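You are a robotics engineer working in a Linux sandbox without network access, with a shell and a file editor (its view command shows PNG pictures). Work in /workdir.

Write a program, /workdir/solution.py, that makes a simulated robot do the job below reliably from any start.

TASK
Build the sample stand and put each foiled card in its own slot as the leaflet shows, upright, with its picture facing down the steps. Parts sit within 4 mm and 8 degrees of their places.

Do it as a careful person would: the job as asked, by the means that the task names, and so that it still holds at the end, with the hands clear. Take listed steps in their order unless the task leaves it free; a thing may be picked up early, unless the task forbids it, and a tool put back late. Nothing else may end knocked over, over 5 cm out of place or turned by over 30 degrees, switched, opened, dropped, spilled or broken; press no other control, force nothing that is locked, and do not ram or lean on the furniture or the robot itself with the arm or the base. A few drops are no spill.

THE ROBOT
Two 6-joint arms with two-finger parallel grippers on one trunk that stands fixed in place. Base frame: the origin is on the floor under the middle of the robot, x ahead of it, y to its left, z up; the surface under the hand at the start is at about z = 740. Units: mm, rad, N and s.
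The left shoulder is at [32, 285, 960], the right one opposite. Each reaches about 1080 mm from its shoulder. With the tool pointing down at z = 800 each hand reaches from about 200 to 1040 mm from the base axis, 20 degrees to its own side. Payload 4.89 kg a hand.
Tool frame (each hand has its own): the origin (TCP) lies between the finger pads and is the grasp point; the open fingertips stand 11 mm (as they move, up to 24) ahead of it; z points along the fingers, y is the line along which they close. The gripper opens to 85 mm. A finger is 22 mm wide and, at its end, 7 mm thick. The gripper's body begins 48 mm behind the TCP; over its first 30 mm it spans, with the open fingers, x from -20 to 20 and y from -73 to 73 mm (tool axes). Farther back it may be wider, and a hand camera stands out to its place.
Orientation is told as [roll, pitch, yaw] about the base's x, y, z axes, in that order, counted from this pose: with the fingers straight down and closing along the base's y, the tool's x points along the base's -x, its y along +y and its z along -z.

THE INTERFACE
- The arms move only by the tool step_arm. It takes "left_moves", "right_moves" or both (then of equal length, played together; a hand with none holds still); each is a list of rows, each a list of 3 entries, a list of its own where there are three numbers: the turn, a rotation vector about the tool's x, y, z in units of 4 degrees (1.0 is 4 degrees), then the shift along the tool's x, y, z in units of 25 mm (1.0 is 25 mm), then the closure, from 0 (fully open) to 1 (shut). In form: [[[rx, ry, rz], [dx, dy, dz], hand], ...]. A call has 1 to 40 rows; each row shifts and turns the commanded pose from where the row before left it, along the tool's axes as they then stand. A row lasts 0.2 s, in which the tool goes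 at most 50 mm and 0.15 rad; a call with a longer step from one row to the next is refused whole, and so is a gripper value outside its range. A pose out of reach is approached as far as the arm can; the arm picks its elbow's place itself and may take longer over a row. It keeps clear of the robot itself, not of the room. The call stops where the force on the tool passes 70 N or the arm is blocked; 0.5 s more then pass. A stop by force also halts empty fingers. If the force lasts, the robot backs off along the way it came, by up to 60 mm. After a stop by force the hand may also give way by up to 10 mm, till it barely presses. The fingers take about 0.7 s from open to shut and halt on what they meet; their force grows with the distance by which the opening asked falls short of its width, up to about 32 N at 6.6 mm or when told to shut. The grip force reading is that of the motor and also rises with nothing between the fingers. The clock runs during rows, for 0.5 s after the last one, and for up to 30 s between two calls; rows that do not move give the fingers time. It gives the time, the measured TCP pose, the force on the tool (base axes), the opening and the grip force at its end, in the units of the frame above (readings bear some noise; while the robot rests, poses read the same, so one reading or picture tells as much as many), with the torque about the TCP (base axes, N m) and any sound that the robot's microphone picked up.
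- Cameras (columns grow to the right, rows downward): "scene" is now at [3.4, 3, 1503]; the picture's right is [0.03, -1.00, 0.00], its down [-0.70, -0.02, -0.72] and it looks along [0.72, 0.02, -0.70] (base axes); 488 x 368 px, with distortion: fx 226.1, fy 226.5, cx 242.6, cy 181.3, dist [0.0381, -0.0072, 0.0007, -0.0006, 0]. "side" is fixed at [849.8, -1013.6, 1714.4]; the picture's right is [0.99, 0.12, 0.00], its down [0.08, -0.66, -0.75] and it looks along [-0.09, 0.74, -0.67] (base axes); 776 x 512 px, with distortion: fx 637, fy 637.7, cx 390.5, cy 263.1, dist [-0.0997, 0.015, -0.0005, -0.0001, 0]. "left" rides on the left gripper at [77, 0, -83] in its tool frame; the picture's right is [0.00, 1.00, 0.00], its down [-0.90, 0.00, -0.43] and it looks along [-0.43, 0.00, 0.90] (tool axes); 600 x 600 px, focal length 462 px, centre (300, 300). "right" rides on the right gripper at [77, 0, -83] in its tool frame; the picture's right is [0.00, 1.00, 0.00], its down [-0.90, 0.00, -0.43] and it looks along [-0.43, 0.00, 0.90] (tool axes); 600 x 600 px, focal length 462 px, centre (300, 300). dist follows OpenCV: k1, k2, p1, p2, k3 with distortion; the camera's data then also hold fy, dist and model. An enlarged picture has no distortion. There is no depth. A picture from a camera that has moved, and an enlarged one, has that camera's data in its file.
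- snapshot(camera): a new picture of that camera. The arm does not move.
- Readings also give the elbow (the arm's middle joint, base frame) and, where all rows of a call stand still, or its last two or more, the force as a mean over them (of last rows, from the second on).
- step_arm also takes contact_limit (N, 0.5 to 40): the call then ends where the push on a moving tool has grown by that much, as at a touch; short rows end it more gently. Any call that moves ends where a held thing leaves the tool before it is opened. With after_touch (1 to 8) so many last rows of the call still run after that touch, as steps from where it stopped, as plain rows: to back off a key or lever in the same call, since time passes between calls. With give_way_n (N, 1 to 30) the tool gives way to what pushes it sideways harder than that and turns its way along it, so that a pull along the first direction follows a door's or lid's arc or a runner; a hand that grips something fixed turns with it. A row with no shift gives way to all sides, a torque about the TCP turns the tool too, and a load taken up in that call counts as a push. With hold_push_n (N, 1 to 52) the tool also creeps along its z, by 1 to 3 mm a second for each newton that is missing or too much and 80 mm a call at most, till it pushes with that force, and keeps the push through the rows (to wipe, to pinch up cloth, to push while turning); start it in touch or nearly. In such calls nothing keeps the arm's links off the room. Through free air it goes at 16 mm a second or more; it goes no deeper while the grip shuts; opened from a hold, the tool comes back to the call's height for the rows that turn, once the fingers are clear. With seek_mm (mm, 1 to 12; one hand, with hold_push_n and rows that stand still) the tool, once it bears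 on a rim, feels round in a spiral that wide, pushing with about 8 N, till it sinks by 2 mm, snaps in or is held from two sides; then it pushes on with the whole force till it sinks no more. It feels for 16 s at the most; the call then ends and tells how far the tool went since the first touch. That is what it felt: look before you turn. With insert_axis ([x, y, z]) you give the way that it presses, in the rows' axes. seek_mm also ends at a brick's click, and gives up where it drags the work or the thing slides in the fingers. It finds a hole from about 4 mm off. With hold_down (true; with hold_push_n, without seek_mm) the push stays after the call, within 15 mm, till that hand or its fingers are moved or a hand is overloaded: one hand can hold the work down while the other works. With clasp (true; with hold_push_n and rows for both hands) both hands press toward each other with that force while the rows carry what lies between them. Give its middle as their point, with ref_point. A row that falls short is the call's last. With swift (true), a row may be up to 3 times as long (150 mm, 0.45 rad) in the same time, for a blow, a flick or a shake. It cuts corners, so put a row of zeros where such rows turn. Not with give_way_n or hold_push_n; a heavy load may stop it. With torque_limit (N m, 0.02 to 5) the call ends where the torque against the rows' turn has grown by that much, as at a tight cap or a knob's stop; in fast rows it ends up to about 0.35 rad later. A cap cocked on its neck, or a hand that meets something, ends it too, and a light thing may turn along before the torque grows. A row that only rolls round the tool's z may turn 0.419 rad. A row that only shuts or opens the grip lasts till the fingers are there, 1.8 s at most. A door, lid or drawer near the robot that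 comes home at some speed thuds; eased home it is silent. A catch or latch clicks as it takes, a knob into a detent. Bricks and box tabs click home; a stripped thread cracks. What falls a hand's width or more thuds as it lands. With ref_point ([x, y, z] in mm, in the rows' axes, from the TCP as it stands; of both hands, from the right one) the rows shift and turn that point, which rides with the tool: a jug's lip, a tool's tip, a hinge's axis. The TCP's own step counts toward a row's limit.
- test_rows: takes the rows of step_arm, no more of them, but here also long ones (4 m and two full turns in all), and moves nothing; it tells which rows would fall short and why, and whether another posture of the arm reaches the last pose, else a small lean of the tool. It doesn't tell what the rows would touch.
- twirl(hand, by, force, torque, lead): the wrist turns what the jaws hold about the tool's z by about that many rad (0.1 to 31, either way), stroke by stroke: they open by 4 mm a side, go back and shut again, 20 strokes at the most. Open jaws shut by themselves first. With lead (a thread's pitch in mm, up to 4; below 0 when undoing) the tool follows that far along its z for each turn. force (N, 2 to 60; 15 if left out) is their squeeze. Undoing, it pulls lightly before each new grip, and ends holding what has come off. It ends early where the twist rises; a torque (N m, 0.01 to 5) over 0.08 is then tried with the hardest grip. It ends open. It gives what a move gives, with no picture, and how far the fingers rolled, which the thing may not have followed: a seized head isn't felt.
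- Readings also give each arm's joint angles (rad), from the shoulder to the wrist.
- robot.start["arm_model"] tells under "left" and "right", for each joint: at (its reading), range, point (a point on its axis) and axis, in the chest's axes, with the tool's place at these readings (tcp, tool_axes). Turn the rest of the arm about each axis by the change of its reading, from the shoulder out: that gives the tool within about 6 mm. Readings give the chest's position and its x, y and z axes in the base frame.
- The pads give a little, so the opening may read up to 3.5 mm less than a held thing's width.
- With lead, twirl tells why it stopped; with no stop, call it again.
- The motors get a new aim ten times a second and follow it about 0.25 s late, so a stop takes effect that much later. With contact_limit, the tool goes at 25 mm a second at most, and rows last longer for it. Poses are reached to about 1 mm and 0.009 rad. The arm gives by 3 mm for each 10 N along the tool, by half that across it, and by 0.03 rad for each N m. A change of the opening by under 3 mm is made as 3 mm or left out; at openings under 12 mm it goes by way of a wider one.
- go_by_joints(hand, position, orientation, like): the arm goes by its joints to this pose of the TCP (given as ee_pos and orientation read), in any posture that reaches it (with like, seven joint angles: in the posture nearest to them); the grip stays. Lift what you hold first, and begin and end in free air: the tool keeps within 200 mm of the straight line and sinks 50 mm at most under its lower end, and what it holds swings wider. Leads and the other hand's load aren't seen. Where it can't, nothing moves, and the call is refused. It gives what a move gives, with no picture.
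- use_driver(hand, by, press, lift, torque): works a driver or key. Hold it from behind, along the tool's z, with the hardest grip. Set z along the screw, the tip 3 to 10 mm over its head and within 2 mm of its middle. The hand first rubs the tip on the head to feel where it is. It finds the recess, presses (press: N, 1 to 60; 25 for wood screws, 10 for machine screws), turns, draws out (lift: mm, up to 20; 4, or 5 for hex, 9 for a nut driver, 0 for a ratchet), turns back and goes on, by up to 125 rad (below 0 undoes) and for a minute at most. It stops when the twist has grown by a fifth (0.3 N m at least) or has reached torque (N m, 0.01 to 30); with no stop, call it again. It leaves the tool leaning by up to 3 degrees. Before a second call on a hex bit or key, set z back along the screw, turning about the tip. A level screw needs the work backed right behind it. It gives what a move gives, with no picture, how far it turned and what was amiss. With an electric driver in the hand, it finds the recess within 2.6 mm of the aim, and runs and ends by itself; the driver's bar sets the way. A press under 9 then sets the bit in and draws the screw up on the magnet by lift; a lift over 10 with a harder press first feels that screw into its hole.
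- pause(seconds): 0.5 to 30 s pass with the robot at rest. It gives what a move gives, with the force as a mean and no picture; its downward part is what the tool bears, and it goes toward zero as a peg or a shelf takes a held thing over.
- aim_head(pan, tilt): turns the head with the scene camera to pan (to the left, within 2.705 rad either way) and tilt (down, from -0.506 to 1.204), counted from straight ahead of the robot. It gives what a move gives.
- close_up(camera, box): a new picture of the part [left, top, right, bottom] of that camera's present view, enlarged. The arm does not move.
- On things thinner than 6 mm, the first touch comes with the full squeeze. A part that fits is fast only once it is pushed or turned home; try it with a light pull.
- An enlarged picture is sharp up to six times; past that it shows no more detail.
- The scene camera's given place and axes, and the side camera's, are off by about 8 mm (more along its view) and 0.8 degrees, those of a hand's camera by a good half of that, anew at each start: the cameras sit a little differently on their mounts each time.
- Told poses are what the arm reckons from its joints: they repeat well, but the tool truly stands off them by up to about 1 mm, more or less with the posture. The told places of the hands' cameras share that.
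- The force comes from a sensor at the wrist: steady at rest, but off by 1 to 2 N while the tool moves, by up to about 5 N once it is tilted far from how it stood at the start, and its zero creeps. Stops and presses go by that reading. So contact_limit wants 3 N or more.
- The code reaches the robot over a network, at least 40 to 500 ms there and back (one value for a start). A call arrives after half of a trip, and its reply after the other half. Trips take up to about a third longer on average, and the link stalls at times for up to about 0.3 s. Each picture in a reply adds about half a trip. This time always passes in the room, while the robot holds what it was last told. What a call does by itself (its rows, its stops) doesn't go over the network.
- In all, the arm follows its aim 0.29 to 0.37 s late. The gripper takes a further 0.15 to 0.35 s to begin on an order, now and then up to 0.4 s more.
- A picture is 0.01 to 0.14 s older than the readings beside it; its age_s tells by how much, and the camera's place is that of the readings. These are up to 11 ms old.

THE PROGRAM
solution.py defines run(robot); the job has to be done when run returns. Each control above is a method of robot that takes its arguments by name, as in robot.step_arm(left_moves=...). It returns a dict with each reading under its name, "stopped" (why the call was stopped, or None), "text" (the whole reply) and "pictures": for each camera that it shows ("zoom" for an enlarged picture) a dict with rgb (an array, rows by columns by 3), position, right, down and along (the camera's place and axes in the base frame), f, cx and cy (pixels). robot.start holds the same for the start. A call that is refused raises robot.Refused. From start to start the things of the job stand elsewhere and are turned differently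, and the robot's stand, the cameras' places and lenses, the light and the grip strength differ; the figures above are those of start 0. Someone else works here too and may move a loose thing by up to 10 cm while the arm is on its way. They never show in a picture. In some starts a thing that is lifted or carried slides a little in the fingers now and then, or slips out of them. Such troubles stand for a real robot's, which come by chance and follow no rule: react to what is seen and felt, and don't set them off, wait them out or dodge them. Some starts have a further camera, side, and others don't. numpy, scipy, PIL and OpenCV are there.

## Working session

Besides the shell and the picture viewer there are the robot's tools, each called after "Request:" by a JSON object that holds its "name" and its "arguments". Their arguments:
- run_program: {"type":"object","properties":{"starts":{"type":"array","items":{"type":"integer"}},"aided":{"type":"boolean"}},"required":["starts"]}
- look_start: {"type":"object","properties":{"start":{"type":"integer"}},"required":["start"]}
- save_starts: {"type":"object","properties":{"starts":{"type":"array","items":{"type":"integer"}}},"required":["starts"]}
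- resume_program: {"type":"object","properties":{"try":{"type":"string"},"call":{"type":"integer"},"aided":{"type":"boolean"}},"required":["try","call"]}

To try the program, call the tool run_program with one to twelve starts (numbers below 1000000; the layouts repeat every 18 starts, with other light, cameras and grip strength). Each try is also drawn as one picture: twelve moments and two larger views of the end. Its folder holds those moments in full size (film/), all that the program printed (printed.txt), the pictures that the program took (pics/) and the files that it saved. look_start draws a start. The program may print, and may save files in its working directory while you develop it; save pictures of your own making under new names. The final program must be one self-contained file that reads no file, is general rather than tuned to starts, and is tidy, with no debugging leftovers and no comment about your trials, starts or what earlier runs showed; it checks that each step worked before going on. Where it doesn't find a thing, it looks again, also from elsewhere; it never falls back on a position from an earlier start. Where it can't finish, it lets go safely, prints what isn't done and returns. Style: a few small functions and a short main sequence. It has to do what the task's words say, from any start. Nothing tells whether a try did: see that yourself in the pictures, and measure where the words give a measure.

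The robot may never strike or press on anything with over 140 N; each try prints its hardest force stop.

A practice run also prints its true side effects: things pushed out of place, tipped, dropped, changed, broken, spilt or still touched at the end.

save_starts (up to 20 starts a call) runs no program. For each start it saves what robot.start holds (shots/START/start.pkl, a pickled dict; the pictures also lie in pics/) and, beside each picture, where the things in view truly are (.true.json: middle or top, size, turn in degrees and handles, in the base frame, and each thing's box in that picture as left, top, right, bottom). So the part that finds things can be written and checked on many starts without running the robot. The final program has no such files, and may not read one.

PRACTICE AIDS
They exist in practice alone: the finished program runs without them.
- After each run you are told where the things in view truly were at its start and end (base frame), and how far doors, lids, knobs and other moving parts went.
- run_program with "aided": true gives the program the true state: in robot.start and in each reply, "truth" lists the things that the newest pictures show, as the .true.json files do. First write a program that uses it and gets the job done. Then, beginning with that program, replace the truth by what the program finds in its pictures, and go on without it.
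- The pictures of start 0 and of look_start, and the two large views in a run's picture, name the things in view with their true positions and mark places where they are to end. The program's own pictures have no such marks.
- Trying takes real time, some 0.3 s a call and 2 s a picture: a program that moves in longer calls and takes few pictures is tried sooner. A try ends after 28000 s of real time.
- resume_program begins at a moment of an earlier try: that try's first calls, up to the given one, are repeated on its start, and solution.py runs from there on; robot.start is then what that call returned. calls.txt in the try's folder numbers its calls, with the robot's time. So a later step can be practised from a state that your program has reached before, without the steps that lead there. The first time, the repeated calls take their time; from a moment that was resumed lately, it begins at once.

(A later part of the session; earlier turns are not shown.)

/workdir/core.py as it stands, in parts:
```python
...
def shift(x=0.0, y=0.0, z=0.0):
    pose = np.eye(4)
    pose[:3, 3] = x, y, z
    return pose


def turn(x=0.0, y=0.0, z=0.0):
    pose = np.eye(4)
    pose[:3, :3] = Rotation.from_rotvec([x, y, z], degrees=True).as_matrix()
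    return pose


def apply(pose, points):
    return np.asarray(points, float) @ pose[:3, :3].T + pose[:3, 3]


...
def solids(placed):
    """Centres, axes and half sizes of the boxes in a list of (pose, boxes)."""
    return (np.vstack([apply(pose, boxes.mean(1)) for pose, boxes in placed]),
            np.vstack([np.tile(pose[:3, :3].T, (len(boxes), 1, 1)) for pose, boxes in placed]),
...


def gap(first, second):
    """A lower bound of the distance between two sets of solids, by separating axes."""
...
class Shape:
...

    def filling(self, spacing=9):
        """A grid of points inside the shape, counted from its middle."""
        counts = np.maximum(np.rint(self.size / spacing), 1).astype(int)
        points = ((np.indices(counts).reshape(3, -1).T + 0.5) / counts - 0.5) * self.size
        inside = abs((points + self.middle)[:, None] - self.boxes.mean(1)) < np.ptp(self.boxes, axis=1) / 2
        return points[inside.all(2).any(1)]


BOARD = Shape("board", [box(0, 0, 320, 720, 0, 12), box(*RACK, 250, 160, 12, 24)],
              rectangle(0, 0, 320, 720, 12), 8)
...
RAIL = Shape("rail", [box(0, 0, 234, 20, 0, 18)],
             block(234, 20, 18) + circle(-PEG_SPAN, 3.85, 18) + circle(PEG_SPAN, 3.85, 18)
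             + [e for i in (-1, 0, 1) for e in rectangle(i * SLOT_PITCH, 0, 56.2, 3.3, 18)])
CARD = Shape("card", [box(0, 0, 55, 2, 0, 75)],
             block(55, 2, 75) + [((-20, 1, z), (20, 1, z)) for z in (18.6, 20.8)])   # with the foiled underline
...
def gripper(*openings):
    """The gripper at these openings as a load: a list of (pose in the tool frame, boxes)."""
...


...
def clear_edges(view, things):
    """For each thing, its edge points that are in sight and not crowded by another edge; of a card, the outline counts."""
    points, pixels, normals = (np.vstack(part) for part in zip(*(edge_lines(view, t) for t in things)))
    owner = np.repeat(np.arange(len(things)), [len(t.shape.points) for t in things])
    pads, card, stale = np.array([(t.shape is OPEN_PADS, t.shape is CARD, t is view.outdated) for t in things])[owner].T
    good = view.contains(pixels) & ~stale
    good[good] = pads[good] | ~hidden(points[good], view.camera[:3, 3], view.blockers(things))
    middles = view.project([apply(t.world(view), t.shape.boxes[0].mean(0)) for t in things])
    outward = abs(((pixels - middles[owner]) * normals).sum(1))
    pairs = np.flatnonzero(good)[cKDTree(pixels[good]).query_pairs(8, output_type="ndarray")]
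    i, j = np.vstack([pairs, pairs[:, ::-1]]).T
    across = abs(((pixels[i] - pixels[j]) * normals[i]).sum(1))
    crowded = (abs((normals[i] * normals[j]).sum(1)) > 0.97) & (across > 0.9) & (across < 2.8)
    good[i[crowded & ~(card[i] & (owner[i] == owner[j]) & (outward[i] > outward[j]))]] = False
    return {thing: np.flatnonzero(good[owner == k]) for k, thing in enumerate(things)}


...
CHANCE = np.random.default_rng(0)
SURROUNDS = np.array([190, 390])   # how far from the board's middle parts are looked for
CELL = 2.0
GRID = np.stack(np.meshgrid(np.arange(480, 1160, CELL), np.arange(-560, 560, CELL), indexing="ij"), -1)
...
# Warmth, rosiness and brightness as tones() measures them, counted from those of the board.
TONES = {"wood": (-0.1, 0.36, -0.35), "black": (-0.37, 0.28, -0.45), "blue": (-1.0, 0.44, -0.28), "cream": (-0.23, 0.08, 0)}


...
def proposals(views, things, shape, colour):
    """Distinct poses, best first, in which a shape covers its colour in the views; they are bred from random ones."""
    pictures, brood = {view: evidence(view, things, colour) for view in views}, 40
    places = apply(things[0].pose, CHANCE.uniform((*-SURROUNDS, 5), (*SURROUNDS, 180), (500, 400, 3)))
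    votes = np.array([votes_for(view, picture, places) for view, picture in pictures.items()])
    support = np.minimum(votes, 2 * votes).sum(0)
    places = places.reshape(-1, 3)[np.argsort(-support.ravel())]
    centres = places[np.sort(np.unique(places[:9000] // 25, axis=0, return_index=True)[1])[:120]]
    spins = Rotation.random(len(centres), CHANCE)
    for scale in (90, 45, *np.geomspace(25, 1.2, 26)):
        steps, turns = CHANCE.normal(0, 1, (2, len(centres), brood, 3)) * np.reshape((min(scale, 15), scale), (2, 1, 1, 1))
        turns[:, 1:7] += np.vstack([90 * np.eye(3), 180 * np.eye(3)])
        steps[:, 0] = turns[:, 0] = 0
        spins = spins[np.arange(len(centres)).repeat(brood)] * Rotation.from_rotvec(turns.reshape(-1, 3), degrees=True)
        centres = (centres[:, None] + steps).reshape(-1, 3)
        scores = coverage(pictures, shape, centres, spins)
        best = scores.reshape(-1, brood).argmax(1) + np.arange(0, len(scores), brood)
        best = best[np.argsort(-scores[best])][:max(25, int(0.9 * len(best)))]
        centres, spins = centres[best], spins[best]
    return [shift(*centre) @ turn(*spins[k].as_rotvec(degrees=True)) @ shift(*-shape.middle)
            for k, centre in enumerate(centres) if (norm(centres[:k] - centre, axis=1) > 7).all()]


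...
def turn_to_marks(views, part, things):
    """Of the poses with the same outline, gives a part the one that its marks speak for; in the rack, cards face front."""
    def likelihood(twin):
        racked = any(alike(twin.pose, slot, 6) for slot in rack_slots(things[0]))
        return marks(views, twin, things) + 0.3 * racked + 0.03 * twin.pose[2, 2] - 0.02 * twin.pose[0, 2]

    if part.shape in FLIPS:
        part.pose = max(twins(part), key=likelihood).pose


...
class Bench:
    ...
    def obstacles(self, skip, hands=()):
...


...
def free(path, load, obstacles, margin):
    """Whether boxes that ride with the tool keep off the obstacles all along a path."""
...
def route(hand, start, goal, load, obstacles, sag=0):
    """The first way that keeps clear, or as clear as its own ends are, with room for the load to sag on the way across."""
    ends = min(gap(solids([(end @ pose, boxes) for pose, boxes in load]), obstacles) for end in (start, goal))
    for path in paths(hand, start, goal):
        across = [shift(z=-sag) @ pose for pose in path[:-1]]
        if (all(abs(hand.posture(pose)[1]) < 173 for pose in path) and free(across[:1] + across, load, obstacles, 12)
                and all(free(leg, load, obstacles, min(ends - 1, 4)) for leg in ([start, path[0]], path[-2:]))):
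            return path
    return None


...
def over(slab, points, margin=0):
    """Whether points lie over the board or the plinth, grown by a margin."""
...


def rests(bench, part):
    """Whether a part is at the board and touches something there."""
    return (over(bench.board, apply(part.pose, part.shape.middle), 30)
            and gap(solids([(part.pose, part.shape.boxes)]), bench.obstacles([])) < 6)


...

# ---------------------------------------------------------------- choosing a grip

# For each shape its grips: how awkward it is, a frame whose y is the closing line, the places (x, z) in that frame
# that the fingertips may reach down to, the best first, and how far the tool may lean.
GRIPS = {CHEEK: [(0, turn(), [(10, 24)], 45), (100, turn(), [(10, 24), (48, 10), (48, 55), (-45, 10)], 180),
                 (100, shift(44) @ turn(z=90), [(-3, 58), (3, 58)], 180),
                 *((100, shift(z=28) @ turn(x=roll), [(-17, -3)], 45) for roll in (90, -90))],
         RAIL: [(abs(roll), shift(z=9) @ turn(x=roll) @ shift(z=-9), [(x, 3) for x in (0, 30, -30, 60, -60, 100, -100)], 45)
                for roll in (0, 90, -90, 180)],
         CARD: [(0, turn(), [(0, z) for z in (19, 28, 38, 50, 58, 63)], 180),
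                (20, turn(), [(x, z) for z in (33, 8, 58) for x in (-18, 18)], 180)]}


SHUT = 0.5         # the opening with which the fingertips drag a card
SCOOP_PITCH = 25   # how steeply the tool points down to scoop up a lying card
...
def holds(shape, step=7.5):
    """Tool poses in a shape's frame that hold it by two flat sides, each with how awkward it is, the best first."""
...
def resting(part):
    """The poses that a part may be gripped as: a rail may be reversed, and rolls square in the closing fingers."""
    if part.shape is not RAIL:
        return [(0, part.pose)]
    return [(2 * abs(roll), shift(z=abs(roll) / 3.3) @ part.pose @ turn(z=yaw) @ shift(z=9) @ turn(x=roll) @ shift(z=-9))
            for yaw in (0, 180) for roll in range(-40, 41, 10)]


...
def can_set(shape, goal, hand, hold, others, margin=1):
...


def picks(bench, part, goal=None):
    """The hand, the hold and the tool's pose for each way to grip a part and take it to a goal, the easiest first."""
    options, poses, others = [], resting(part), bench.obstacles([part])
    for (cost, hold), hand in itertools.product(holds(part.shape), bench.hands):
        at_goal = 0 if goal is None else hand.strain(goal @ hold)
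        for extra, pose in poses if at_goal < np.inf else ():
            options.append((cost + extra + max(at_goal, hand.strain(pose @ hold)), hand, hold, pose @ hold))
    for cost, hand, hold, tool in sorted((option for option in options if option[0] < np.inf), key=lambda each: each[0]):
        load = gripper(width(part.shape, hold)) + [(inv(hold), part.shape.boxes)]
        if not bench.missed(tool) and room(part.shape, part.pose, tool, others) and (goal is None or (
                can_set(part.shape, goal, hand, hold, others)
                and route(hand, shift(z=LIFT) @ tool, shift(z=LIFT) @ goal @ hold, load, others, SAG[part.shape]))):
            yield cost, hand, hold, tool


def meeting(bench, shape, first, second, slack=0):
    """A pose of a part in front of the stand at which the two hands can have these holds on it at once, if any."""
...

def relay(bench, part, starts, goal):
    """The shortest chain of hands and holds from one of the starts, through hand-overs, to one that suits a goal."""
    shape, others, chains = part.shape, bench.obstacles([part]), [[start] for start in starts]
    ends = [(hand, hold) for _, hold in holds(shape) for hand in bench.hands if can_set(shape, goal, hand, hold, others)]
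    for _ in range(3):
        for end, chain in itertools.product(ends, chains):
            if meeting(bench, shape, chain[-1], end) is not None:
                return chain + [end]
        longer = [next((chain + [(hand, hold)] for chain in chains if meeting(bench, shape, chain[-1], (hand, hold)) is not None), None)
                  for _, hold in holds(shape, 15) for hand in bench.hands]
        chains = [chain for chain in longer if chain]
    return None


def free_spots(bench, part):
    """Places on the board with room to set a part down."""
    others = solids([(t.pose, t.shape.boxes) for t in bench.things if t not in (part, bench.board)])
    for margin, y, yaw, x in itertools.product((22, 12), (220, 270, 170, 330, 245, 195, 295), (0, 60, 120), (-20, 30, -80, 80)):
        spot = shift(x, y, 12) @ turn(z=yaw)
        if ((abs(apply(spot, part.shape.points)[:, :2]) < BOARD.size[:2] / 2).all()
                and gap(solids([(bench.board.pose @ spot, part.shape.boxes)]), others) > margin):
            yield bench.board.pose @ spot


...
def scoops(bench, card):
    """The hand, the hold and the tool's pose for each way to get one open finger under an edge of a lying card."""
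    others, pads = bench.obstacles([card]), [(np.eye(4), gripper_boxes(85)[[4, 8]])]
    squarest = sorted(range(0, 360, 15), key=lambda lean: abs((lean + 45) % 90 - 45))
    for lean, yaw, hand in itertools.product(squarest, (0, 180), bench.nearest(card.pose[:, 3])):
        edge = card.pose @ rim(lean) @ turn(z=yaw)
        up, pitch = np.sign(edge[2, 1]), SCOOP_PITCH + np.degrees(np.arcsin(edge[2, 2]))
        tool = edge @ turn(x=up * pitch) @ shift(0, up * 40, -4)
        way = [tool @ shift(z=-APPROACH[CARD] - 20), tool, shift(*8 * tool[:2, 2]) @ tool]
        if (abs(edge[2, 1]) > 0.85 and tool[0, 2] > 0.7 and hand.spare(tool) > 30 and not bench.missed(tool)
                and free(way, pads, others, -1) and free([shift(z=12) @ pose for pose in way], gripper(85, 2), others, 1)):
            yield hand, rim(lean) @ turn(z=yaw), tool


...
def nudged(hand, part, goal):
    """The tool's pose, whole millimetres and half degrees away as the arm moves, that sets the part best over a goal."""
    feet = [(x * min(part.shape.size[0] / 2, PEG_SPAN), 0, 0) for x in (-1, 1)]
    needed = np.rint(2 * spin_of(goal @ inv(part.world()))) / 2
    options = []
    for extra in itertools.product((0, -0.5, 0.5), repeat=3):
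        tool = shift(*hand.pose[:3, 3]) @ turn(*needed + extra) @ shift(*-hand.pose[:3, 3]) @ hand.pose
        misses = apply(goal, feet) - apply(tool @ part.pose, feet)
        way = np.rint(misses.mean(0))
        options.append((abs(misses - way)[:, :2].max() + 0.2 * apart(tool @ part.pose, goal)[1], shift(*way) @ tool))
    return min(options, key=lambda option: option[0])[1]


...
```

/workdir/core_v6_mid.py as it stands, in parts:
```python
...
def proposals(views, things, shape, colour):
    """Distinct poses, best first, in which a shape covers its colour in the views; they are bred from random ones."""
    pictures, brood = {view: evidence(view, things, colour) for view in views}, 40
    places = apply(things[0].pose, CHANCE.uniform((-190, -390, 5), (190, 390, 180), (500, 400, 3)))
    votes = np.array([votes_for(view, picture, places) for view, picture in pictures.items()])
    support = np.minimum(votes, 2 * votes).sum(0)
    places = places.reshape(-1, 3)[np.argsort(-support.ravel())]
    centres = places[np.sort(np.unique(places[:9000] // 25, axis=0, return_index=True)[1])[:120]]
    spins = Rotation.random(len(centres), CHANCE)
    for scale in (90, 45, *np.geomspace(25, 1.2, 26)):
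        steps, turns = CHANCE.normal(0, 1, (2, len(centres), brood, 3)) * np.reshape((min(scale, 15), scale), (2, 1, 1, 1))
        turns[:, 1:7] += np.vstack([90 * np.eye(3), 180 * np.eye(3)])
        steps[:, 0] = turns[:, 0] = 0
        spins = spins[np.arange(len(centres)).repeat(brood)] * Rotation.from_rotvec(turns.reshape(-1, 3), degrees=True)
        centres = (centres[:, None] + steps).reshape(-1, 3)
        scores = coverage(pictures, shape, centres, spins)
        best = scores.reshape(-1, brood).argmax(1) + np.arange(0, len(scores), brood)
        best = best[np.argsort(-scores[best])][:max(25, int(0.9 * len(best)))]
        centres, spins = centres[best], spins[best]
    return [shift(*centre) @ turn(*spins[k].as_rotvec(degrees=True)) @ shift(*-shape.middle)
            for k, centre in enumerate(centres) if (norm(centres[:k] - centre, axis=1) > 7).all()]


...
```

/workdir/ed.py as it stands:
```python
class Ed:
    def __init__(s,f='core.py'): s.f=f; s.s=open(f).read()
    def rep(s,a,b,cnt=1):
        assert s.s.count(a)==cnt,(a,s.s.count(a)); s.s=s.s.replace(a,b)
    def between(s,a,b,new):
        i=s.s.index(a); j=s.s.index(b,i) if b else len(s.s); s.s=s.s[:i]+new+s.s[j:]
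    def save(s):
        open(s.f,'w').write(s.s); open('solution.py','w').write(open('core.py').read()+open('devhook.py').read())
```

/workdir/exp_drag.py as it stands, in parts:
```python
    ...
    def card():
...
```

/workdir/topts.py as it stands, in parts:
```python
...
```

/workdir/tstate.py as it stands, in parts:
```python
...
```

```bash
cd /workdir && python3 - <<'EOF'
from ed import Ed
e=Ed()
e.rep('''"""For each thing, its edge points that are in sight and not crowded by another edge; of a card, the outline counts."""''',
      '''"""For each thing, its edge points that are in sight and not crowded by another; a card keeps its outline."""''')
e.rep('''TONES = {"wood": (-0.1, 0.36, -0.35), "black": (-0.37, 0.28, -0.45), "blue": (-1.0, 0.44, -0.28), "cream": (-0.23, 0.08, 0)}''',
'''TONES = {"wood": (-0.1, 0.36, -0.35), "black": (-0.37, 0.28, -0.45),
         "blue": (-1.0, 0.44, -0.28), "cream": (-0.23, 0.08, 0)}''')
e.rep('''        steps, turns = CHANCE.normal(0, 1, (2, len(centres), brood, 3)) * np.reshape((min(scale, 15), scale), (2, 1, 1, 1))
''','''        steps, turns = (CHANCE.normal(0, spread, (len(centres), brood, 3)) for spread in (min(scale, 15), scale))
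''')
e.rep('''"""Of the poses with the same outline, gives a part the one that its marks speak for; in the rack, cards face front."""''',
      '''"""Of the poses with one outline, gives a part the one that its marks speak for; racked cards face front."""''')
e.rep('''"""The first way that keeps clear, or as clear as its own ends are, with room for the load to sag on the way across."""''',
      '''"""The first way that keeps clear, or as clear as its own ends are, with room for the load to sag."""''')
e.rep('''         RAIL: [(abs(roll), shift(z=9) @ turn(x=roll) @ shift(z=-9), [(x, 3) for x in (0, 30, -30, 60, -60, 100, -100)], 45)
                for roll in (0, 90, -90, 180)],''','''         RAIL: [(abs(roll), rolled(roll), [(x, 3) for x in (0, 30, -30, 60, -60, 100, -100)], 45)
                for roll in (0, 90, -90, 180)],''')
e.rep('''# ---------------------------------------------------------------- choosing a grip

''','''# ---------------------------------------------------------------- choosing a grip

def rolled(angle):
    """Rolls a rail about its own length."""
    return shift(*RAIL.middle) @ turn(x=angle) @ shift(*-RAIL.middle)


''')
e.rep('''(20, turn(), [(x, z) for z in (33, 8, 58) for x in (-18, 18)], 180)]}


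SHUT''','''(20, turn(), [(x, z) for z in (33, 8, 58) for x in (-18, 18)], 180)]}
SHUT''')
e.rep('''shift(z=abs(roll) / 3.3) @ part.pose @ turn(z=yaw) @ shift(z=9) @ turn(x=roll) @ shift(z=-9))''','''shift(z=abs(roll) / 3.3) @ part.pose @ turn(z=yaw) @ rolled(roll))''')
e.rep('''    for cost, hand, hold, tool in sorted((option for option in options if option[0] < np.inf), key=lambda each: each[0]):
''','''    for cost, hand, hold, tool in sorted((each for each in options if each[0] < np.inf), key=lambda each: each[0]):
''')
e.between('''def relay(bench, part, starts, goal):''','''def free_spots''','''def relay(bench, part, starts, goal):
    """The shortest chain of hands and holds from one of the starts, through hand-overs, to one that suits a goal."""
    def extended(chains, links):
        for link in links:
            fitting = (chain + [link] for chain in chains if meeting(bench, shape, chain[-1], link) is not None)
            yield from itertools.islice(fitting, 1)

    shape, others, chains = part.shape, bench.obstacles([part]), [[start] for start in starts]
    ends = [(hand, hold) for _, hold in holds(shape) for hand in bench.hands
            if can_set(shape, goal, hand, hold, others)]
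    for _ in range(3):
        for chain in extended(chains, ends):
            return chain
        chains = list(extended(chains, [(hand, hold) for _, hold in holds(shape, 15) for hand in bench.hands]))
    return None


''')
e.rep('''    for margin, y, yaw, x in itertools.product((22, 12), (220, 270, 170, 330, 245, 195, 295), (0, 60, 120), (-20, 30, -80, 80)):
        spot = shift(x, y, 12) @ turn(z=yaw)
        if ((abs(apply(spot, part.shape.points)[:, :2]) < BOARD.size[:2] / 2).all()
                and gap(solids([(bench.board.pose @ spot, part.shape.boxes)]), others) > margin):
            yield bench.board.pose @ spot
''','''    for margin, y, yaw, x in itertools.product((22, 12), (220, 270, 170, 330, 245, 195, 295), (0, 60, 120),
                                               (-20, 30, -80, 80)):
        spot = bench.board.pose @ shift(x, y, 12) @ turn(z=yaw)
        if over(bench.board, apply(spot, part.shape.points)) and gap(solids([(spot, part.shape.boxes)]), others) > margin:
            yield spot
''')
e.rep('''                and free(way, pads, others, -1) and free([shift(z=12) @ pose for pose in way], gripper(85, 2), others, 1)):''',
'''                and free(way, pads, others, -1) and free(shift(z=12) @ np.array(way), gripper(85, 2), others, 1)):''')
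e.rep('''"""The tool's pose, whole millimetres and half degrees away as the arm moves, that sets the part best over a goal."""''',
      '''"""The tool's pose, whole millimetres and half degrees away as the arm moves, that best suits a goal."""''')
e.save()
EOF
awk 'length>120{print FNR": "$0}' core.py; grep -n "solids(\[(" core.py | wc -l;  grep -n "solids(\[(" core.py
```

```text
1134:         if over(bench.board, apply(spot, part.shape.points)) and gap(solids([(spot, part.shape.boxes)]), others) > margin:
11
268:        return solids([(t.world(self), t.shape.boxes) for t in things] + own)
749:            if gap(solids([(tool @ pose, boxes) for pose, boxes in load]), obstacles) < margin:
756:    ends = min(gap(solids([(end @ pose, boxes) for pose, boxes in load]), obstacles) for end in (start, goal))
894:    return any(gap(solids([(part.pose, part.shape.boxes)]), solids([(t.pose, t.shape.boxes)])) < -5
906:            and gap(solids([(part.pose, part.shape.boxes)]), bench.obstacles([])) < 6)
1053:            if gap(solids([(hold, gripper_boxes(opening_for(shape, hold)))]), solids([(turn(), shape.boxes)])) > 1.5:
1068:    return all(gap(solids([(shift(z=z) @ pose, shape.boxes)]), others) > -2 for z in (14, 25, LIFT))
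1101:    if gap(*(solids([(hold, gripper_boxes(opening_for(shape, hold)))]) for hold in (left, right))) < 3 - 2.5 * slack:
1130:    others = solids([(t.pose, t.shape.boxes) for t in bench.things if t not in (part, bench.board)])
1134:        if over(bench.board, apply(spot, part.shape.points)) and gap(solids([(spot, part.shape.boxes)]), others) > margin:
1202:    others, body, floor = bench.obstacles([card]), solids([(card.pose, CARD.boxes)]), bench.board.pose[2, 3]
```

```bash
cd /workdir && python3 - <<'EOF'
from ed import Ed
e=Ed()
e.rep('''    def filling(self, spacing=9):''','''    def at(self, pose):
        return solids([(pose, self.boxes)])

    def filling(self, spacing=9):''')
e.rep("gap(solids([(part.pose, part.shape.boxes)]), solids([(t.pose, t.shape.boxes)])) < -5","gap(part.shape.at(part.pose), t.shape.at(t.pose)) < -5")
e.rep('''    return (over(bench.board, apply(part.pose, part.shape.middle), 30)
            and gap(solids([(part.pose, part.shape.boxes)]), bench.obstacles([])) < 6)''','''    middle = apply(part.pose, part.shape.middle)
    return over(bench.board, middle, 30) and gap(part.shape.at(part.pose), bench.obstacles([])) < 6''')
e.rep("solids([(turn(), shape.boxes)])","shape.at(turn())")
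e.rep("solids([(shift(z=z) @ pose, shape.boxes)])","shape.at(shift(z=z) @ pose)")
e.rep("gap(solids([(spot, part.shape.boxes)]), others)","gap(part.shape.at(spot), others)")
e.rep("solids([(card.pose, CARD.boxes)])","CARD.at(card.pose)")
e.rep("SURROUNDS = np.array([190, 390])   # how far from the board's middle parts are looked for\n","")
e.rep("CHANCE.uniform((*-SURROUNDS, 5), (*SURROUNDS, 180), (500, 400, 3))","CHANCE.uniform((-190, -390, 5), (190, 390, 180), (500, 400, 3))")
e.save()
EOF
awk 'length>120{print FNR": "$0}' core.py; python3 -m pyflakes core.py 2>&1 | head; python3 topts.py 048_start4018_321 v_gap | cut -c1-200; cat replay.py | head -40
```

```text
python3.13: No module named pyflakes
048_start4018_321 ('black', 'wreath') [660.3 -58.6 753.1] normal [ 0.01 -0.   -1.  ] up [-0.52 -0.85 -0.  ] plinth [813.  55. 752.] built 8 aloft False pick False
  scoops 0s [('right', array([-0.5 ,  0.  , -0.87]), array([ 0.8 ,  0.43, -0.42]))]
  drags 0s [('right', 0.5, array([660., -59., 756.]), array([ 0.,  0., -1.]), array([0., 1., 0.]), array([651., -59., 756.]), 16)]
048_start4018_321 ('cream', 'wreath') [ 869.4 -147.1  765.8] normal [-0.01  0.01 -1.  ] up [-1.    0.    0.01] plinth [813.  55. 752.] built 8 aloft False pick False
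  scoops 0s []
  drags 1s []
048_start4018_321 ('blue', 'flower') [835.3 -54.2 854.6] normal [-0.51  0.02  0.86] up [0.86 0.   0.51] plinth [813.  55. 752.] built 8 aloft True pick False
  scoops 0s [('right', array([0.5 , 0.  , 0.87]), array([ 0.87,  0.31, -0.39]))]
  pokes 0s [('right', 30, array([887., -74., 874.]), array([ 0.4,  0. , -0.9]), array([ 0., -1.,  0.]), array([727., -74., 874.]), 0)]
v_gap ('blue', 'star') [793.4 -55.6 797.4] normal [-0.95 -0.    0.3 ] up [-0.  1. -0.] plinth [812. -45. 752.] built 12 aloft False pick False
  scoops 0s []
  pokes 4s []
  drags 1s []
v_gap ('black', 'star') [ 845.5 -183.4  764.9] normal [ 0.01 -0.4   0.92] up [ 1.    0.   -0.01] plinth [812. -45. 752.] built 12 aloft False pick False
  scoops 0s []
  pokes 1s [('right', 8, array([ 903., -184.,  760.]), array([-0. ,  0.4, -0.9]), array([-1., -0.,  0.]), array([ 743., -184.,  760.]), 0)]
  drags 1s []
"""replay.py RUN [fit numbers to draw]: runs core.py on the recorded replies"""
import sys,pickle,glob,numpy as np,cv2
from mont import montage
class End(BaseException): pass
def load(run):
    log=pickle.load(open(glob.glob(f'runs/{run}*/log.pkl')[0],'rb'))
    return log
def dec(r):
    r=dict(r)
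    if 'pictures' in r: r['pictures']={c:{**p,'rgb':cv2.imdecode(p['rgb'],1)} for c,p in r['pictures'].items()}
    return r
class Replay:
    Refused=ValueError
    def __init__(s,log,stop=10**9): s.all=log;s.log=[log[0]];s.start=dec(log[0][2]);s.stop=stop
    def __getattr__(s,name):
        def call(**k):
            i=len(s.log)
            if i>=len(s.all) or i>s.stop or s.all[i][0]!=name: print('replay ends at',i,name);raise End
            s.log.append(s.all[i]);return dec(s.all[i][2])
        return call
def module(src=None):
    G={};exec(compile(src or open('core.py').read()+open('devhook.py').read(),'core','exec'),G);return G
def overlay(G,view,things,show=None,k=1.5):
    im=cv2.resize(view.rgb.astype(np.uint8),None,fx=k,fy=k,interpolation=cv2.INTER_CUBIC)
    sight=G['clear_edges'](view,things)
    for t in things:
        if len(sight[t])==0 or (show is not None and t not in show):continue
        _,px,_=G['edge_lines'](view,t,sight[t]);m=G['match_edges'](view,t,sight[t],0)
        ok=set(m[0][abs(G['edge_terms'](view,t,m,[])[0])<1])
        for i,u in zip(sight[t],px):
            cv2.circle(im,tuple((((u+.5)*k-.5)*16).astype(int).tolist()),14,(0,255,0) if i in ok else (255,0,0),-1,cv2.LINE_AA,4)
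    return im
if __name__=='__main__':
    own='-own' in sys.argv
    args=[a for a in sys.argv[1:] if a!='-own']
    G=module(open(glob.glob(f'runs/{args[0]}*/solution.py')[0]).read() if own else None);want=list(map(int,args[1:]));ims={}
    rb=Replay(load(args[0]),max(want) if want else 10**9);G['_cur'][0]=rb
    def hook(views,things,loose,anchors,out):
        n=len(rb.log)-1
        if n in want: ims[n]=[overlay(G,v,things,list(out)) for v in views]
```

Request:
{"name": "run_program", "arguments": {"starts": [5000,5001,5002,5003,5004,5005,5006,5007,5008,5009,5010,5011]}}

```text
start 5000: the program ran to its end; ended at 794 s after 411 calls; force stops 0; side effects: none; picture: runs/051_start5000/film.png
truly, at the start (base frame, mm): stepped cheek middle [770.0, 305.0, 798.0], turned -90.0 degrees; stepped cheek middle [936.0, 305.0, 798.0], turned -90.0 degrees; card rail middle [853.0, 240.0, 761.0], turned 0.0 degrees; flower sample middle [803.0, -333.0, 789.0], turned -90.0 degrees; star sample middle [903.0, -247.0, 789.0], turned -90.0 degrees; wreath sample middle [753.0, -247.0, 789.0], turned -90.0 degrees; card rail middle [1007.0, -91.0, 761.0], turned 106.0 degrees; star sample middle [853.0, -333.0, 789.0], turned -90.0 degrees; wreath sample middle [953.0, -247.0, 789.0], turned -90.0 degrees; flower sample middle [753.0, -333.0, 789.0], turned -90.0 degrees; card rail middle [748.0, 81.0, 761.0], turned 93.0 degrees; wreath sample middle [853.0, -247.0, 789.0], turned -90.0 degrees; flower sample middle [803.0, -247.0, 789.0], turned -90.0 degrees; star sample middle [903.0, -333.0, 789.0], turned -90.0 degrees
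truly, at the end (base frame, mm): stepped cheek middle [863.0, -150.0, 806.0], turned -90.0 degrees; stepped cheek middle [863.0, 60.0, 806.0], turned -90.0 degrees; card rail middle [864.0, -46.0, 825.0], turned -90.0 degrees; flower sample middle [819.0, 19.0, 833.0], turned -90.0 degrees; star sample middle [821.0, -44.0, 833.0], turned -90.0 degrees; wreath sample middle [819.0, -109.0, 833.0], turned -90.0 degrees; card rail middle [906.0, -45.0, 851.0], turned 90.0 degrees; star sample middle [865.0, 18.0, 859.0], turned -90.0 degrees; wreath sample middle [864.0, -46.0, 859.0], turned -90.0 degrees; flower sample middle [864.0, -109.0, 859.0], turned -90.0 degrees; card rail middle [819.0, -45.0, 799.0], turned -90.0 degrees; wreath sample middle [906.0, 18.0, 885.0], turned -90.0 degrees; flower sample middle [909.0, -45.0, 885.0], turned -90.0 degrees; star sample middle [908.0, -109.0, 885.0], turned -90.0 degrees; folded blue t-shirt middle [874.0, 475.0, 771.0], turned -89.0 degrees; folded blue t-shirt middle [873.0, 467.0, 750.0], turned -91.0 degrees

   SEATED cream wreath card of step 2 True 0.63 mm 0.97 deg [862.86 -46.73 860.39]
   SEATED blue flower card of step 2 True 1.14 mm 1.53 deg [ 862.61 -110.23  860.17]
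   SEATED blue wreath card of step 3 True 1.08 mm 0.80 deg [905.36  17.15 885.12]
   SEATED black flower card of step 3 True 2.33 mm 0.63 deg [908.41 -45.78 886.65]
   SEATED cream star card of step 3 True 1.85 mm 0.99 deg [ 908.45 -110.32  886.2 ]
The stand is built and all nine cards are in their slots.



                                                                                                                                                                                                                                                                                                                                                                                                                                                                                                                                                                                                                                                                                                                                                                                                                                                                                                                                                                                                                                                                                                                                                                                                                                                                                                                                                                                                                                                                                                                                                                                                                                                                                                                                                                                                                                                                                                                                                                                                                                                                                
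cpu 158.8 calls 412

start 5001: the program ran to its end; ended at 1189 s after 489 calls; force stops 0; side effects: none; picture: runs/051_start5001/film.png
truly, at the start (base frame, mm): stepped cheek middle [720.0, 255.0, 798.0], turned -90.0 degrees; stepped cheek middle [886.0, 255.0, 798.0], turned -90.0 degrees; card rail middle [803.0, 190.0, 761.0], turned 0.0 degrees; flower sample middle [753.0, -383.0, 789.0], turned -90.0 degrees; star sample middle [853.0, -297.0, 789.0], turned -90.0 degrees; wreath sample middle [703.0, -297.0, 789.0], turned -90.0 degrees; card rail middle [803.0, 135.0, 761.0], turned 0.0 degrees; star sample middle [803.0, -383.0, 789.0], turned -90.0 degrees; wreath sample middle [903.0, -297.0, 789.0], turned -90.0 degrees; flower sample middle [703.0, -383.0, 789.0], turned -90.0 degrees; card rail middle [803.0, 80.0, 761.0], turned 0.0 degrees; wreath sample middle [803.0, -297.0, 789.0], turned -90.0 degrees; flower sample middle [753.0, -297.0, 789.0], turned -90.0 degrees; star sample middle [853.0, -383.0, 789.0], turned -90.0 degrees; work board middle [803.0, -75.0, 752.0], turned -90.0 degrees; stand plinth middle [813.0, -95.0, 761.0], turned -90.0 degrees
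truly, at the end (base frame, mm): stepped cheek middle [813.0, -200.0, 806.0], turned -90.0 degrees; stepped cheek middle [813.0, 10.0, 806.0], turned -90.0 degrees; card rail middle [857.0, -96.0, 851.0], turned 90.0 degrees; flower sample middle [770.0, -32.0, 833.0], turned -90.0 degrees; star sample middle [767.0, -95.0, 833.0], turned -90.0 degrees; wreath sample middle [768.0, -160.0, 833.0], turned -90.0 degrees; card rail middle [813.0, -94.0, 825.0], turned 90.0 degrees; star sample middle [813.0, -31.0, 859.0], turned -90.0 degrees; wreath sample middle [811.0, -94.0, 859.0], turned -90.0 degrees; flower sample middle [812.0, -158.0, 859.0], turned -90.0 degrees; card rail middle [770.0, -96.0, 799.0], turned 90.0 degrees; wreath sample middle [857.0, -31.0, 885.0], turned -90.0 degrees; flower sample middle [859.0, -96.0, 885.0], turned -90.0 degrees; star sample middle [857.0, -160.0, 885.0], turned -90.0 degrees; folded blue t-shirt middle [824.0, 425.0, 771.0], turned -89.0 degrees; folded blue t-shirt middle [823.0, 416.0, 750.0], turned -91.0 degrees

   SEATED cream wreath card of step 2 True 2.12 mm 1.73 deg [809.77 -94.38 860.63]
   SEATED blue flower card of step 2 True 1.14 mm 0.33 deg [ 811.12 -157.66  860.71]
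   SEATED blue wreath card of step 3 True 0.65 mm 0.38 deg [855.79 -31.43 886.46]
   SEATED black flower card of step 3 True 2.28 mm 0.30 deg [858.45 -95.58 886.74]
   SEATED cream star card of step 3 True 1.40 mm 1.66 deg [ 855.71 -159.75  887.22]
The stand is built and all nine cards are in their slots.



                                                                                                                                                                                                                                                                                                                                                                                                                                                                                                                                                                                                                                                                                                                                                                                                                                                                                                                                                                                                                                                                                                                                                                                                                                                                                                                                                                                                                                                                                                                                                                                                                                                                                                                                                                                                                                                                                                                                                                                                                                                                                
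cpu 168.1 calls 490

start 5002: the program ran to its end; ended at 771 s after 368 calls; force stops 0; side effects: none; picture: runs/051_start5002/film.png
truly, at the start (base frame, mm): stepped cheek middle [720.0, 305.0, 798.0], turned -90.0 degrees; stepped cheek middle [886.0, 305.0, 798.0], turned -90.0 degrees; card rail middle [803.0, 240.0, 761.0], turned 0.0 degrees; flower sample middle [753.0, -333.0, 789.0], turned -90.0 degrees; star sample middle [853.0, -247.0, 789.0], turned -90.0 degrees; wreath sample middle [703.0, -247.0, 789.0], turned -90.0 degrees; card rail middle [803.0, 185.0, 761.0], turned 0.0 degrees; star sample middle [803.0, -333.0, 789.0], turned -90.0 degrees; wreath sample middle [903.0, -247.0, 789.0], turned -90.0 degrees; flower sample middle [703.0, -333.0, 789.0], turned -90.0 degrees; card rail middle [803.0, 130.0, 761.0], turned 0.0 degrees; wreath sample middle [803.0, -247.0, 789.0], turned -90.0 degrees; flower sample middle [753.0, -247.0, 789.0], turned -90.0 degrees; star sample middle [853.0, -333.0, 789.0], turned -90.0 degrees; work board middle [803.0, -25.0, 752.0], turned -90.0 degrees; stand plinth middle [813.0, -45.0, 761.0], turned -90.0 degrees
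truly, at the end (base frame, mm): stepped cheek middle [813.0, -150.0, 806.0], turned -90.0 degrees; stepped cheek middle [813.0, 60.0, 806.0], turned -90.0 degrees; card rail middle [770.0, -45.0, 799.0], turned 90.0 degrees; flower sample middle [770.0, 18.0, 833.0], turned -90.0 degrees; star sample middle [767.0, -45.0, 833.0], turned -90.0 degrees; wreath sample middle [770.0, -110.0, 833.0], turned -90.0 degrees; card rail middle [813.0, -45.0, 825.0], turned -90.0 degrees; star sample middle [813.0, 19.0, 859.0], turned -90.0 degrees; wreath sample middle [811.0, -45.0, 859.0], turned -90.0 degrees; flower sample middle [813.0, -109.0, 859.0], turned -90.0 degrees; card rail middle [857.0, -45.0, 851.0], turned 90.0 degrees; wreath sample middle [857.0, 19.0, 885.0], turned -90.0 degrees; flower sample middle [857.0, -45.0, 885.0], turned -89.0 degrees; star sample middle [858.0, -109.0, 885.0], turned -90.0 degrees; folded blue t-shirt middle [824.0, 475.0, 771.0], turned -89.0 degrees; folded blue t-shirt middle [823.0, 466.0, 750.0], turned -91.0 degrees

   SEATED cream wreath card of step 2 True 2.62 mm 2.75 deg [810.61 -44.49 860.75]
   SEATED blue flower card of step 2 True 2.09 mm 0.46 deg [ 812.06 -108.16  861.74]
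   SEATED blue wreath card of step 3 True 0.56 mm 0.28 deg [856.55  19.16 886.07]
   SEATED black flower card of step 3 True 0.41 mm 0.42 deg [857.54 -44.2  886.3 ]
   SEATED cream star card of step 3 True 0.96 mm 0.15 deg [ 857.89 -108.16  887.2 ]
The stand is built and all nine cards are in their slots.



                                                                                                                                                                                                                                                                                                                                                                                                                                                                                                                                                                                                                                                                                                                                                                                                                                                                                                                                                                                                                                                                                                                                                                                                                                                                                                                                                                                                                                                                                                                                                                                                                                                                                                                                                                                                                                                                                                                                                                                                                                                                                
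cpu 154.1 calls 369

start 5003: the program ran to its end; ended at 1023 s after 425 calls; force stops 0; side effects: none; picture: runs/051_start5003/film.png
truly, at the start (base frame, mm): stepped cheek middle [720.0, 305.0, 798.0], turned -90.0 degrees; stepped cheek middle [886.0, 305.0, 798.0], turned -90.0 degrees; card rail middle [789.0, 228.0, 761.0], turned -1.0 degrees; flower sample middle [753.0, -333.0, 789.0], turned -90.0 degrees; star sample middle [853.0, -247.0, 789.0], turned -90.0 degrees; wreath sample middle [703.0, -247.0, 789.0], turned -90.0 degrees; card rail middle [803.0, 185.0, 761.0], turned 0.0 degrees; star sample middle [803.0, -333.0, 789.0], turned -90.0 degrees; wreath sample middle [903.0, -247.0, 789.0], turned -90.0 degrees; flower sample middle [703.0, -333.0, 789.0], turned -90.0 degrees; card rail middle [742.0, 137.0, 761.0], turned -173.0 degrees; wreath sample middle [803.0, -247.0, 789.0], turned -90.0 degrees; flower sample middle [753.0, -247.0, 789.0], turned -90.0 degrees; star sample middle [853.0, -333.0, 789.0], turned -90.0 degrees; stand plinth middle [813.0, -45.0, 761.0], turned -90.0 degrees
truly, at the end (base frame, mm): stepped cheek middle [813.0, -150.0, 806.0], turned -90.0 degrees; stepped cheek middle [813.0, 60.0, 806.0], turned -90.0 degrees; card rail middle [814.0, -44.0, 825.0], turned -90.0 degrees; flower sample middle [767.0, 18.0, 833.0], turned -90.0 degrees; star sample middle [770.0, -45.0, 833.0], turned -90.0 degrees; wreath sample middle [770.0, -110.0, 833.0], turned -90.0 degrees; card rail middle [857.0, -45.0, 851.0], turned 90.0 degrees; star sample middle [811.0, 20.0, 859.0], turned -90.0 degrees; wreath sample middle [814.0, -44.0, 859.0], turned -90.0 degrees; flower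 sample middle [814.0, -109.0, 859.0], turned -90.0 degrees; card rail middle [770.0, -45.0, 799.0], turned 90.0 degrees; wreath sample middle [855.0, 18.0, 885.0], turned -90.0 degrees; flower sample middle [857.0, -45.0, 885.0], turned -90.0 degrees; star sample middle [859.0, -109.0, 885.0], turned -90.0 degrees; folded blue t-shirt middle [824.0, 475.0, 771.0], turned -89.0 degrees; folded blue t-shirt middle [823.0, 466.0, 750.0], turned -91.0 degrees

   SEATED cream wreath card of step 2 True 1.24 mm 0.88 deg [812.07 -44.6  860.23]
   SEATED blue flower card of step 2 True 2.11 mm 0.49 deg [ 811.33 -108.92  860.6 ]
   SEATED blue wreath card of step 3 True 2.90 mm 1.19 deg [853.22  18.04 884.53]
   SEATED black flower card of step 3 True 1.06 mm 0.53 deg [855.08 -45.   885.6 ]
   SEATED cream star card of step 3 True 2.24 mm 0.77 deg [ 857.51 -109.34  886.85]
The stand is built and all nine cards are in their slots.



                                                                                                                                                                                                                                                                                                                                                                                                                                                                                                                                                                                                                                                                                                                                                                                                                                                                                                                                                                                                                                                                                                                                                                                                                                                                                                                                                                                                                                                                                                                    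                                                                                                                                                                                                                                                                                                                                                                                                                                                                                                                                                            
cpu 192.9 calls 426

start 5004: the program ran to its end; ended at 655 s after 354 calls; force stops 0; side effects: none; picture: runs/051_start5004/film.png
truly, at the start (base frame, mm): stepped cheek middle [720.0, 305.0, 798.0], turned -90.0 degrees; stepped cheek middle [886.0, 305.0, 798.0], turned -90.0 degrees; card rail middle [803.0, 240.0, 761.0], turned 0.0 degrees; flower sample middle [753.0, -333.0, 789.0], turned -90.0 degrees; star sample middle [853.0, -247.0, 789.0], turned -90.0 degrees; wreath sample middle [703.0, -247.0, 789.0], turned -90.0 degrees; card rail middle [680.0, -39.0, 761.0], turned -86.0 degrees; star sample middle [803.0, -333.0, 789.0], turned -90.0 degrees; wreath sample middle [903.0, -247.0, 789.0], turned -90.0 degrees; flower sample middle [703.0, -333.0, 789.0], turned -90.0 degrees; card rail middle [803.0, 130.0, 761.0], turned 0.0 degrees; wreath sample middle [803.0, -247.0, 789.0], turned -90.0 degrees; flower sample middle [753.0, -247.0, 789.0], turned -90.0 degrees; star sample middle [853.0, -333.0, 789.0], turned -90.0 degrees; stand plinth middle [813.0, -45.0, 761.0], turned -90.0 degrees; work board middle [803.0, -25.0, 752.0], turned -90.0 degrees
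truly, at the end (base frame, mm): stepped cheek middle [813.0, -150.0, 806.0], turned -90.0 degrees; stepped cheek middle [813.0, 60.0, 806.0], turned -90.0 degrees; card rail middle [857.0, -45.0, 851.0], turned -90.0 degrees; flower sample middle [770.0, 18.0, 833.0], turned -90.0 degrees; star sample middle [769.0, -45.0, 833.0], turned -90.0 degrees; wreath sample middle [770.0, -109.0, 833.0], turned -90.0 degrees; card rail middle [770.0, -45.0, 799.0], turned 90.0 degrees; star sample middle [813.0, 19.0, 859.0], turned -90.0 degrees; wreath sample middle [811.0, -45.0, 859.0], turned -90.0 degrees; flower sample middle [812.0, -108.0, 859.0], turned -90.0 degrees; card rail middle [813.0, -45.0, 825.0], turned 90.0 degrees; wreath sample middle [857.0, 18.0, 885.0], turned -90.0 degrees; flower sample middle [857.0, -45.0, 885.0], turned -90.0 degrees; star sample middle [855.0, -110.0, 885.0], turned -90.0 degrees; folded blue t-shirt middle [824.0, 475.0, 771.0], turned -89.0 degrees; folded blue t-shirt middle [823.0, 466.0, 750.0], turned -91.0 degrees

   SEATED cream wreath card of step 2 True 3.45 mm 2.27 deg [808.79 -44.24 861.24]
   SEATED blue flower card of step 2 True 3.92 mm 1.91 deg [ 808.51 -107.22  859.83]
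   SEATED blue wreath card of step 3 True 1.22 mm 0.79 deg [854.65  18.85 885.99]
   SEATED black flower card of step 3 True 0.67 mm 0.35 deg [856.47 -43.9  886.04]
   SEATED cream star card of step 3 True 3.09 mm 1.65 deg [ 853.68 -108.88  886.7 ]
The stand is built and all nine cards are in their slots.



                                                                                                                                                                                                                                                                                                                                                                                                                                                                                                                                                                                                                                                                                                                                                                                                                                                                                                                                                                                                                                                                                                                                                                                                                                                                                                                                                                                                                                                                                                                                                                                                                                                                                                                                                                                                                                                                                                                                                                                                                                                                                
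cpu 136.6 calls 355

start 5005: the program ran to its end; ended at 1488 s after 574 calls; force stops 1, the hardest at 70 N; side effects: none; picture: runs/051_start5005/film.png
truly, at the start (base frame, mm): stepped cheek middle [720.0, 355.0, 798.0], turned -90.0 degrees; stepped cheek middle [886.0, 355.0, 798.0], turned -90.0 degrees; card rail middle [803.0, 290.0, 761.0], turned 0.0 degrees; flower sample middle [753.0, -283.0, 789.0], turned -90.0 degrees; star sample middle [853.0, -197.0, 789.0], turned -90.0 degrees; wreath sample middle [703.0, -197.0, 789.0], turned -90.0 degrees; card rail middle [803.0, 235.0, 761.0], turned 0.0 degrees; star sample middle [803.0, -283.0, 789.0], turned -90.0 degrees; wreath sample middle [903.0, -197.0, 789.0], turned -90.0 degrees; flower sample middle [703.0, -283.0, 789.0], turned -90.0 degrees; card rail middle [676.0, 45.0, 761.0], turned 80.0 degrees; wreath sample middle [803.0, -197.0, 789.0], turned -90.0 degrees; flower sample middle [753.0, -197.0, 789.0], turned -90.0 degrees; star sample middle [853.0, -283.0, 789.0], turned -90.0 degrees; stand plinth middle [813.0, 5.0, 761.0], turned -90.0 degrees
truly, at the end (base frame, mm): stepped cheek middle [813.0, -100.0, 806.0], turned -90.0 degrees; stepped cheek middle [813.0, 109.0, 806.0], turned -90.0 degrees; card rail middle [857.0, 4.0, 851.0], turned -90.0 degrees; flower sample middle [769.0, 68.0, 833.0], turned -90.0 degrees; star sample middle [769.0, 5.0, 833.0], turned -90.0 degrees; wreath sample middle [769.0, -60.0, 833.0], turned -90.0 degrees; card rail middle [813.0, 4.0, 825.0], turned 90.0 degrees; star sample middle [813.0, 68.0, 859.0], turned -90.0 degrees; wreath sample middle [816.0, 4.0, 859.0], turned -90.0 degrees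; flower sample middle [814.0, -60.0, 859.0], turned -90.0 degrees; card rail middle [769.0, 4.0, 799.0], turned -90.0 degrees; wreath sample middle [858.0, 68.0, 885.0], turned -91.0 degrees; flower sample middle [857.0, 4.0, 885.0], turned -90.0 degrees; star sample middle [857.0, -60.0, 885.0], turned -90.0 degrees; folded blue t-shirt middle [824.0, 525.0, 771.0], turned -89.0 degrees; folded blue t-shirt middle [823.0, 516.0, 750.0], turned -91.0 degrees
59.12]
   SEATED blue flower card of step 2 True 1.25 mm 2.29 deg [811.46 -60.32 860.24]
   SEATED blue wreath card of step 3 True 1.27 mm 0.88 deg [855.35  68.04 885.13]
   SEATED black flower card of step 3 True 0.67 mm 0.63 deg [855.86   3.85 885.78]
   SEATED cream star card of step 3 True 1.41 mm 1.10 deg [855.04 -59.69 886.37]
   SEATED cream wreath card of step 2 True 3.26 mm 1.98 deg [815.76   3.92 860.46]
The stand is built and all nine cards are in their slots.



                                                                                                                                                                                                                                                                                                                                                                                                                                                                                                                                                                                                                                                                                                                                                                                                                                                                                                                                                                                                                                                                                                                                                                                                                                                                                                                                                                                                                                                                                                                 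                                                                                                                                                                                                                                                                                                                                                                                                                                                                                                                                                               
cpu 285.1 calls 575

start 5006: the program ran to its end; ended at 727 s after 382 calls; force stops 0; side effects: none; picture: runs/051_start5006/film.png
truly, at the start (base frame, mm): stepped cheek middle [770.0, 305.0, 798.0], turned -90.0 degrees; stepped cheek middle [936.0, 305.0, 798.0], turned -90.0 degrees; card rail middle [853.0, 240.0, 761.0], turned 0.0 degrees; flower sample middle [803.0, -333.0, 789.0], turned -90.0 degrees; star sample middle [903.0, -247.0, 789.0], turned -90.0 degrees; wreath sample middle [753.0, -247.0, 789.0], turned -90.0 degrees; card rail middle [804.0, 183.0, 761.0], turned -2.0 degrees; star sample middle [853.0, -333.0, 789.0], turned -90.0 degrees; wreath sample middle [953.0, -247.0, 789.0], turned -90.0 degrees; flower sample middle [753.0, -333.0, 789.0], turned -90.0 degrees; card rail middle [853.0, 130.0, 761.0], turned 0.0 degrees; wreath sample middle [853.0, -247.0, 789.0], turned -90.0 degrees; flower sample middle [803.0, -247.0, 789.0], turned -90.0 degrees; star sample middle [903.0, -333.0, 789.0], turned -90.0 degrees
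truly, at the end (base frame, mm): stepped cheek middle [863.0, -150.0, 806.0], turned -90.0 degrees; stepped cheek middle [863.0, 60.0, 806.0], turned -90.0 degrees; card rail middle [907.0, -44.0, 851.0], turned -90.0 degrees; flower sample middle [819.0, 18.0, 833.0], turned -90.0 degrees; star sample middle [819.0, -45.0, 833.0], turned -90.0 degrees; wreath sample middle [819.0, -109.0, 833.0], turned -90.0 degrees; card rail middle [819.0, -45.0, 799.0], turned -90.0 degrees; star sample middle [862.0, 19.0, 859.0], turned -90.0 degrees; wreath sample middle [862.0, -45.0, 859.0], turned -90.0 degrees; flower sample middle [864.0, -108.0, 859.0], turned -90.0 degrees; card rail middle [864.0, -45.0, 825.0], turned -90.0 degrees; wreath sample middle [907.0, 20.0, 885.0], turned -90.0 degrees; flower sample middle [907.0, -44.0, 885.0], turned -90.0 degrees; star sample middle [907.0, -107.0, 885.0], turned -90.0 degrees; folded blue t-shirt middle [874.0, 475.0, 771.0], turned -89.0 degrees; folded blue t-shirt middle [873.0, 467.0, 750.0], turned -91.0 degrees

   SEATED cream wreath card of step 2 True 3.94 mm 1.68 deg [859.59 -45.06 860.72]
   SEATED blue flower card of step 2 True 1.26 mm 1.86 deg [ 862.42 -108.21  860.31]
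   SEATED blue wreath card of step 3 True 1.25 mm 0.83 deg [905.31  20.17 885.87]
   SEATED black flower card of step 3 True 0.33 mm 0.67 deg [906.58 -44.21 885.91]
   SEATED cream star card of step 3 True 0.85 mm 0.33 deg [ 906.65 -107.63  886.32]
The stand is built and all nine cards are in their slots.



                                                                                                                                                                                                                                                                                                                                                                                                                                                                                                                                                                                                                                                                                                                                                                                                                                                                                                                                                                                                                                                                                                                                                                                                                                                                                                                                                                                                                                                                                                                                                                                                                                                                                                                                                                                                                                                                                                                                                                                                                                                                                
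cpu 183.9 calls 383

start 5007: the program ran to its end; ended at 838 s after 420 calls; force stops 0; side effects: none; picture: runs/051_start5007/film.png
truly, at the start (base frame, mm): stepped cheek middle [720.0, 305.0, 798.0], turned -90.0 degrees; stepped cheek middle [886.0, 305.0, 798.0], turned -90.0 degrees; card rail middle [803.0, 240.0, 761.0], turned 0.0 degrees; flower sample middle [753.0, -333.0, 789.0], turned -90.0 degrees; star sample middle [853.0, -247.0, 789.0], turned -90.0 degrees; wreath sample middle [703.0, -247.0, 789.0], turned -90.0 degrees; card rail middle [803.0, 185.0, 761.0], turned 0.0 degrees; star sample middle [803.0, -333.0, 789.0], turned -90.0 degrees; wreath sample middle [903.0, -247.0, 789.0], turned -90.0 degrees; flower sample middle [703.0, -333.0, 789.0], turned -90.0 degrees; card rail middle [657.0, 28.0, 761.0], turned -78.0 degrees; wreath sample middle [803.0, -247.0, 789.0], turned -90.0 degrees; flower sample middle [753.0, -247.0, 789.0], turned -90.0 degrees; star sample middle [853.0, -333.0, 789.0], turned -90.0 degrees; stand plinth middle [813.0, -45.0, 761.0], turned -90.0 degrees; work board middle [803.0, -25.0, 752.0], turned -90.0 degrees
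truly, at the end (base frame, mm): stepped cheek middle [813.0, -150.0, 806.0], turned -90.0 degrees; stepped cheek middle [813.0, 60.0, 806.0], turned -90.0 degrees; card rail middle [769.0, -46.0, 799.0], turned 90.0 degrees; flower sample middle [772.0, 19.0, 833.0], turned -90.0 degrees; star sample middle [769.0, -46.0, 833.0], turned -90.0 degrees; wreath sample middle [769.0, -110.0, 833.0], turned -90.0 degrees; card rail middle [857.0, -46.0, 851.0], turned 90.0 degrees; star sample middle [814.0, 18.0, 859.0], turned -90.0 degrees; wreath sample middle [814.0, -46.0, 859.0], turned -90.0 degrees; flower sample middle [814.0, -109.0, 859.0], turned -90.0 degrees; card rail middle [814.0, -46.0, 825.0], turned 90.0 degrees; wreath sample middle [857.0, 18.0, 885.0], turned -90.0 degrees; flower sample middle [857.0, -46.0, 885.0], turned -90.0 degrees; star sample middle [857.0, -109.0, 885.0], turned -90.0 degrees; folded blue t-shirt middle [824.0, 475.0, 771.0], turned -89.0 degrees; folded blue t-shirt middle [823.0, 467.0, 750.0], turned -91.0 degrees

   SEATED cream wreath card of step 2 True 1.66 mm 0.62 deg [814.92 -45.48 860.03]
   SEATED blue flower card of step 2 True 1.16 mm 1.70 deg [ 812.38 -108.96  860.15]
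   SEATED blue wreath card of step 3 True 0.58 mm 0.43 deg [856.1   18.02 885.43]
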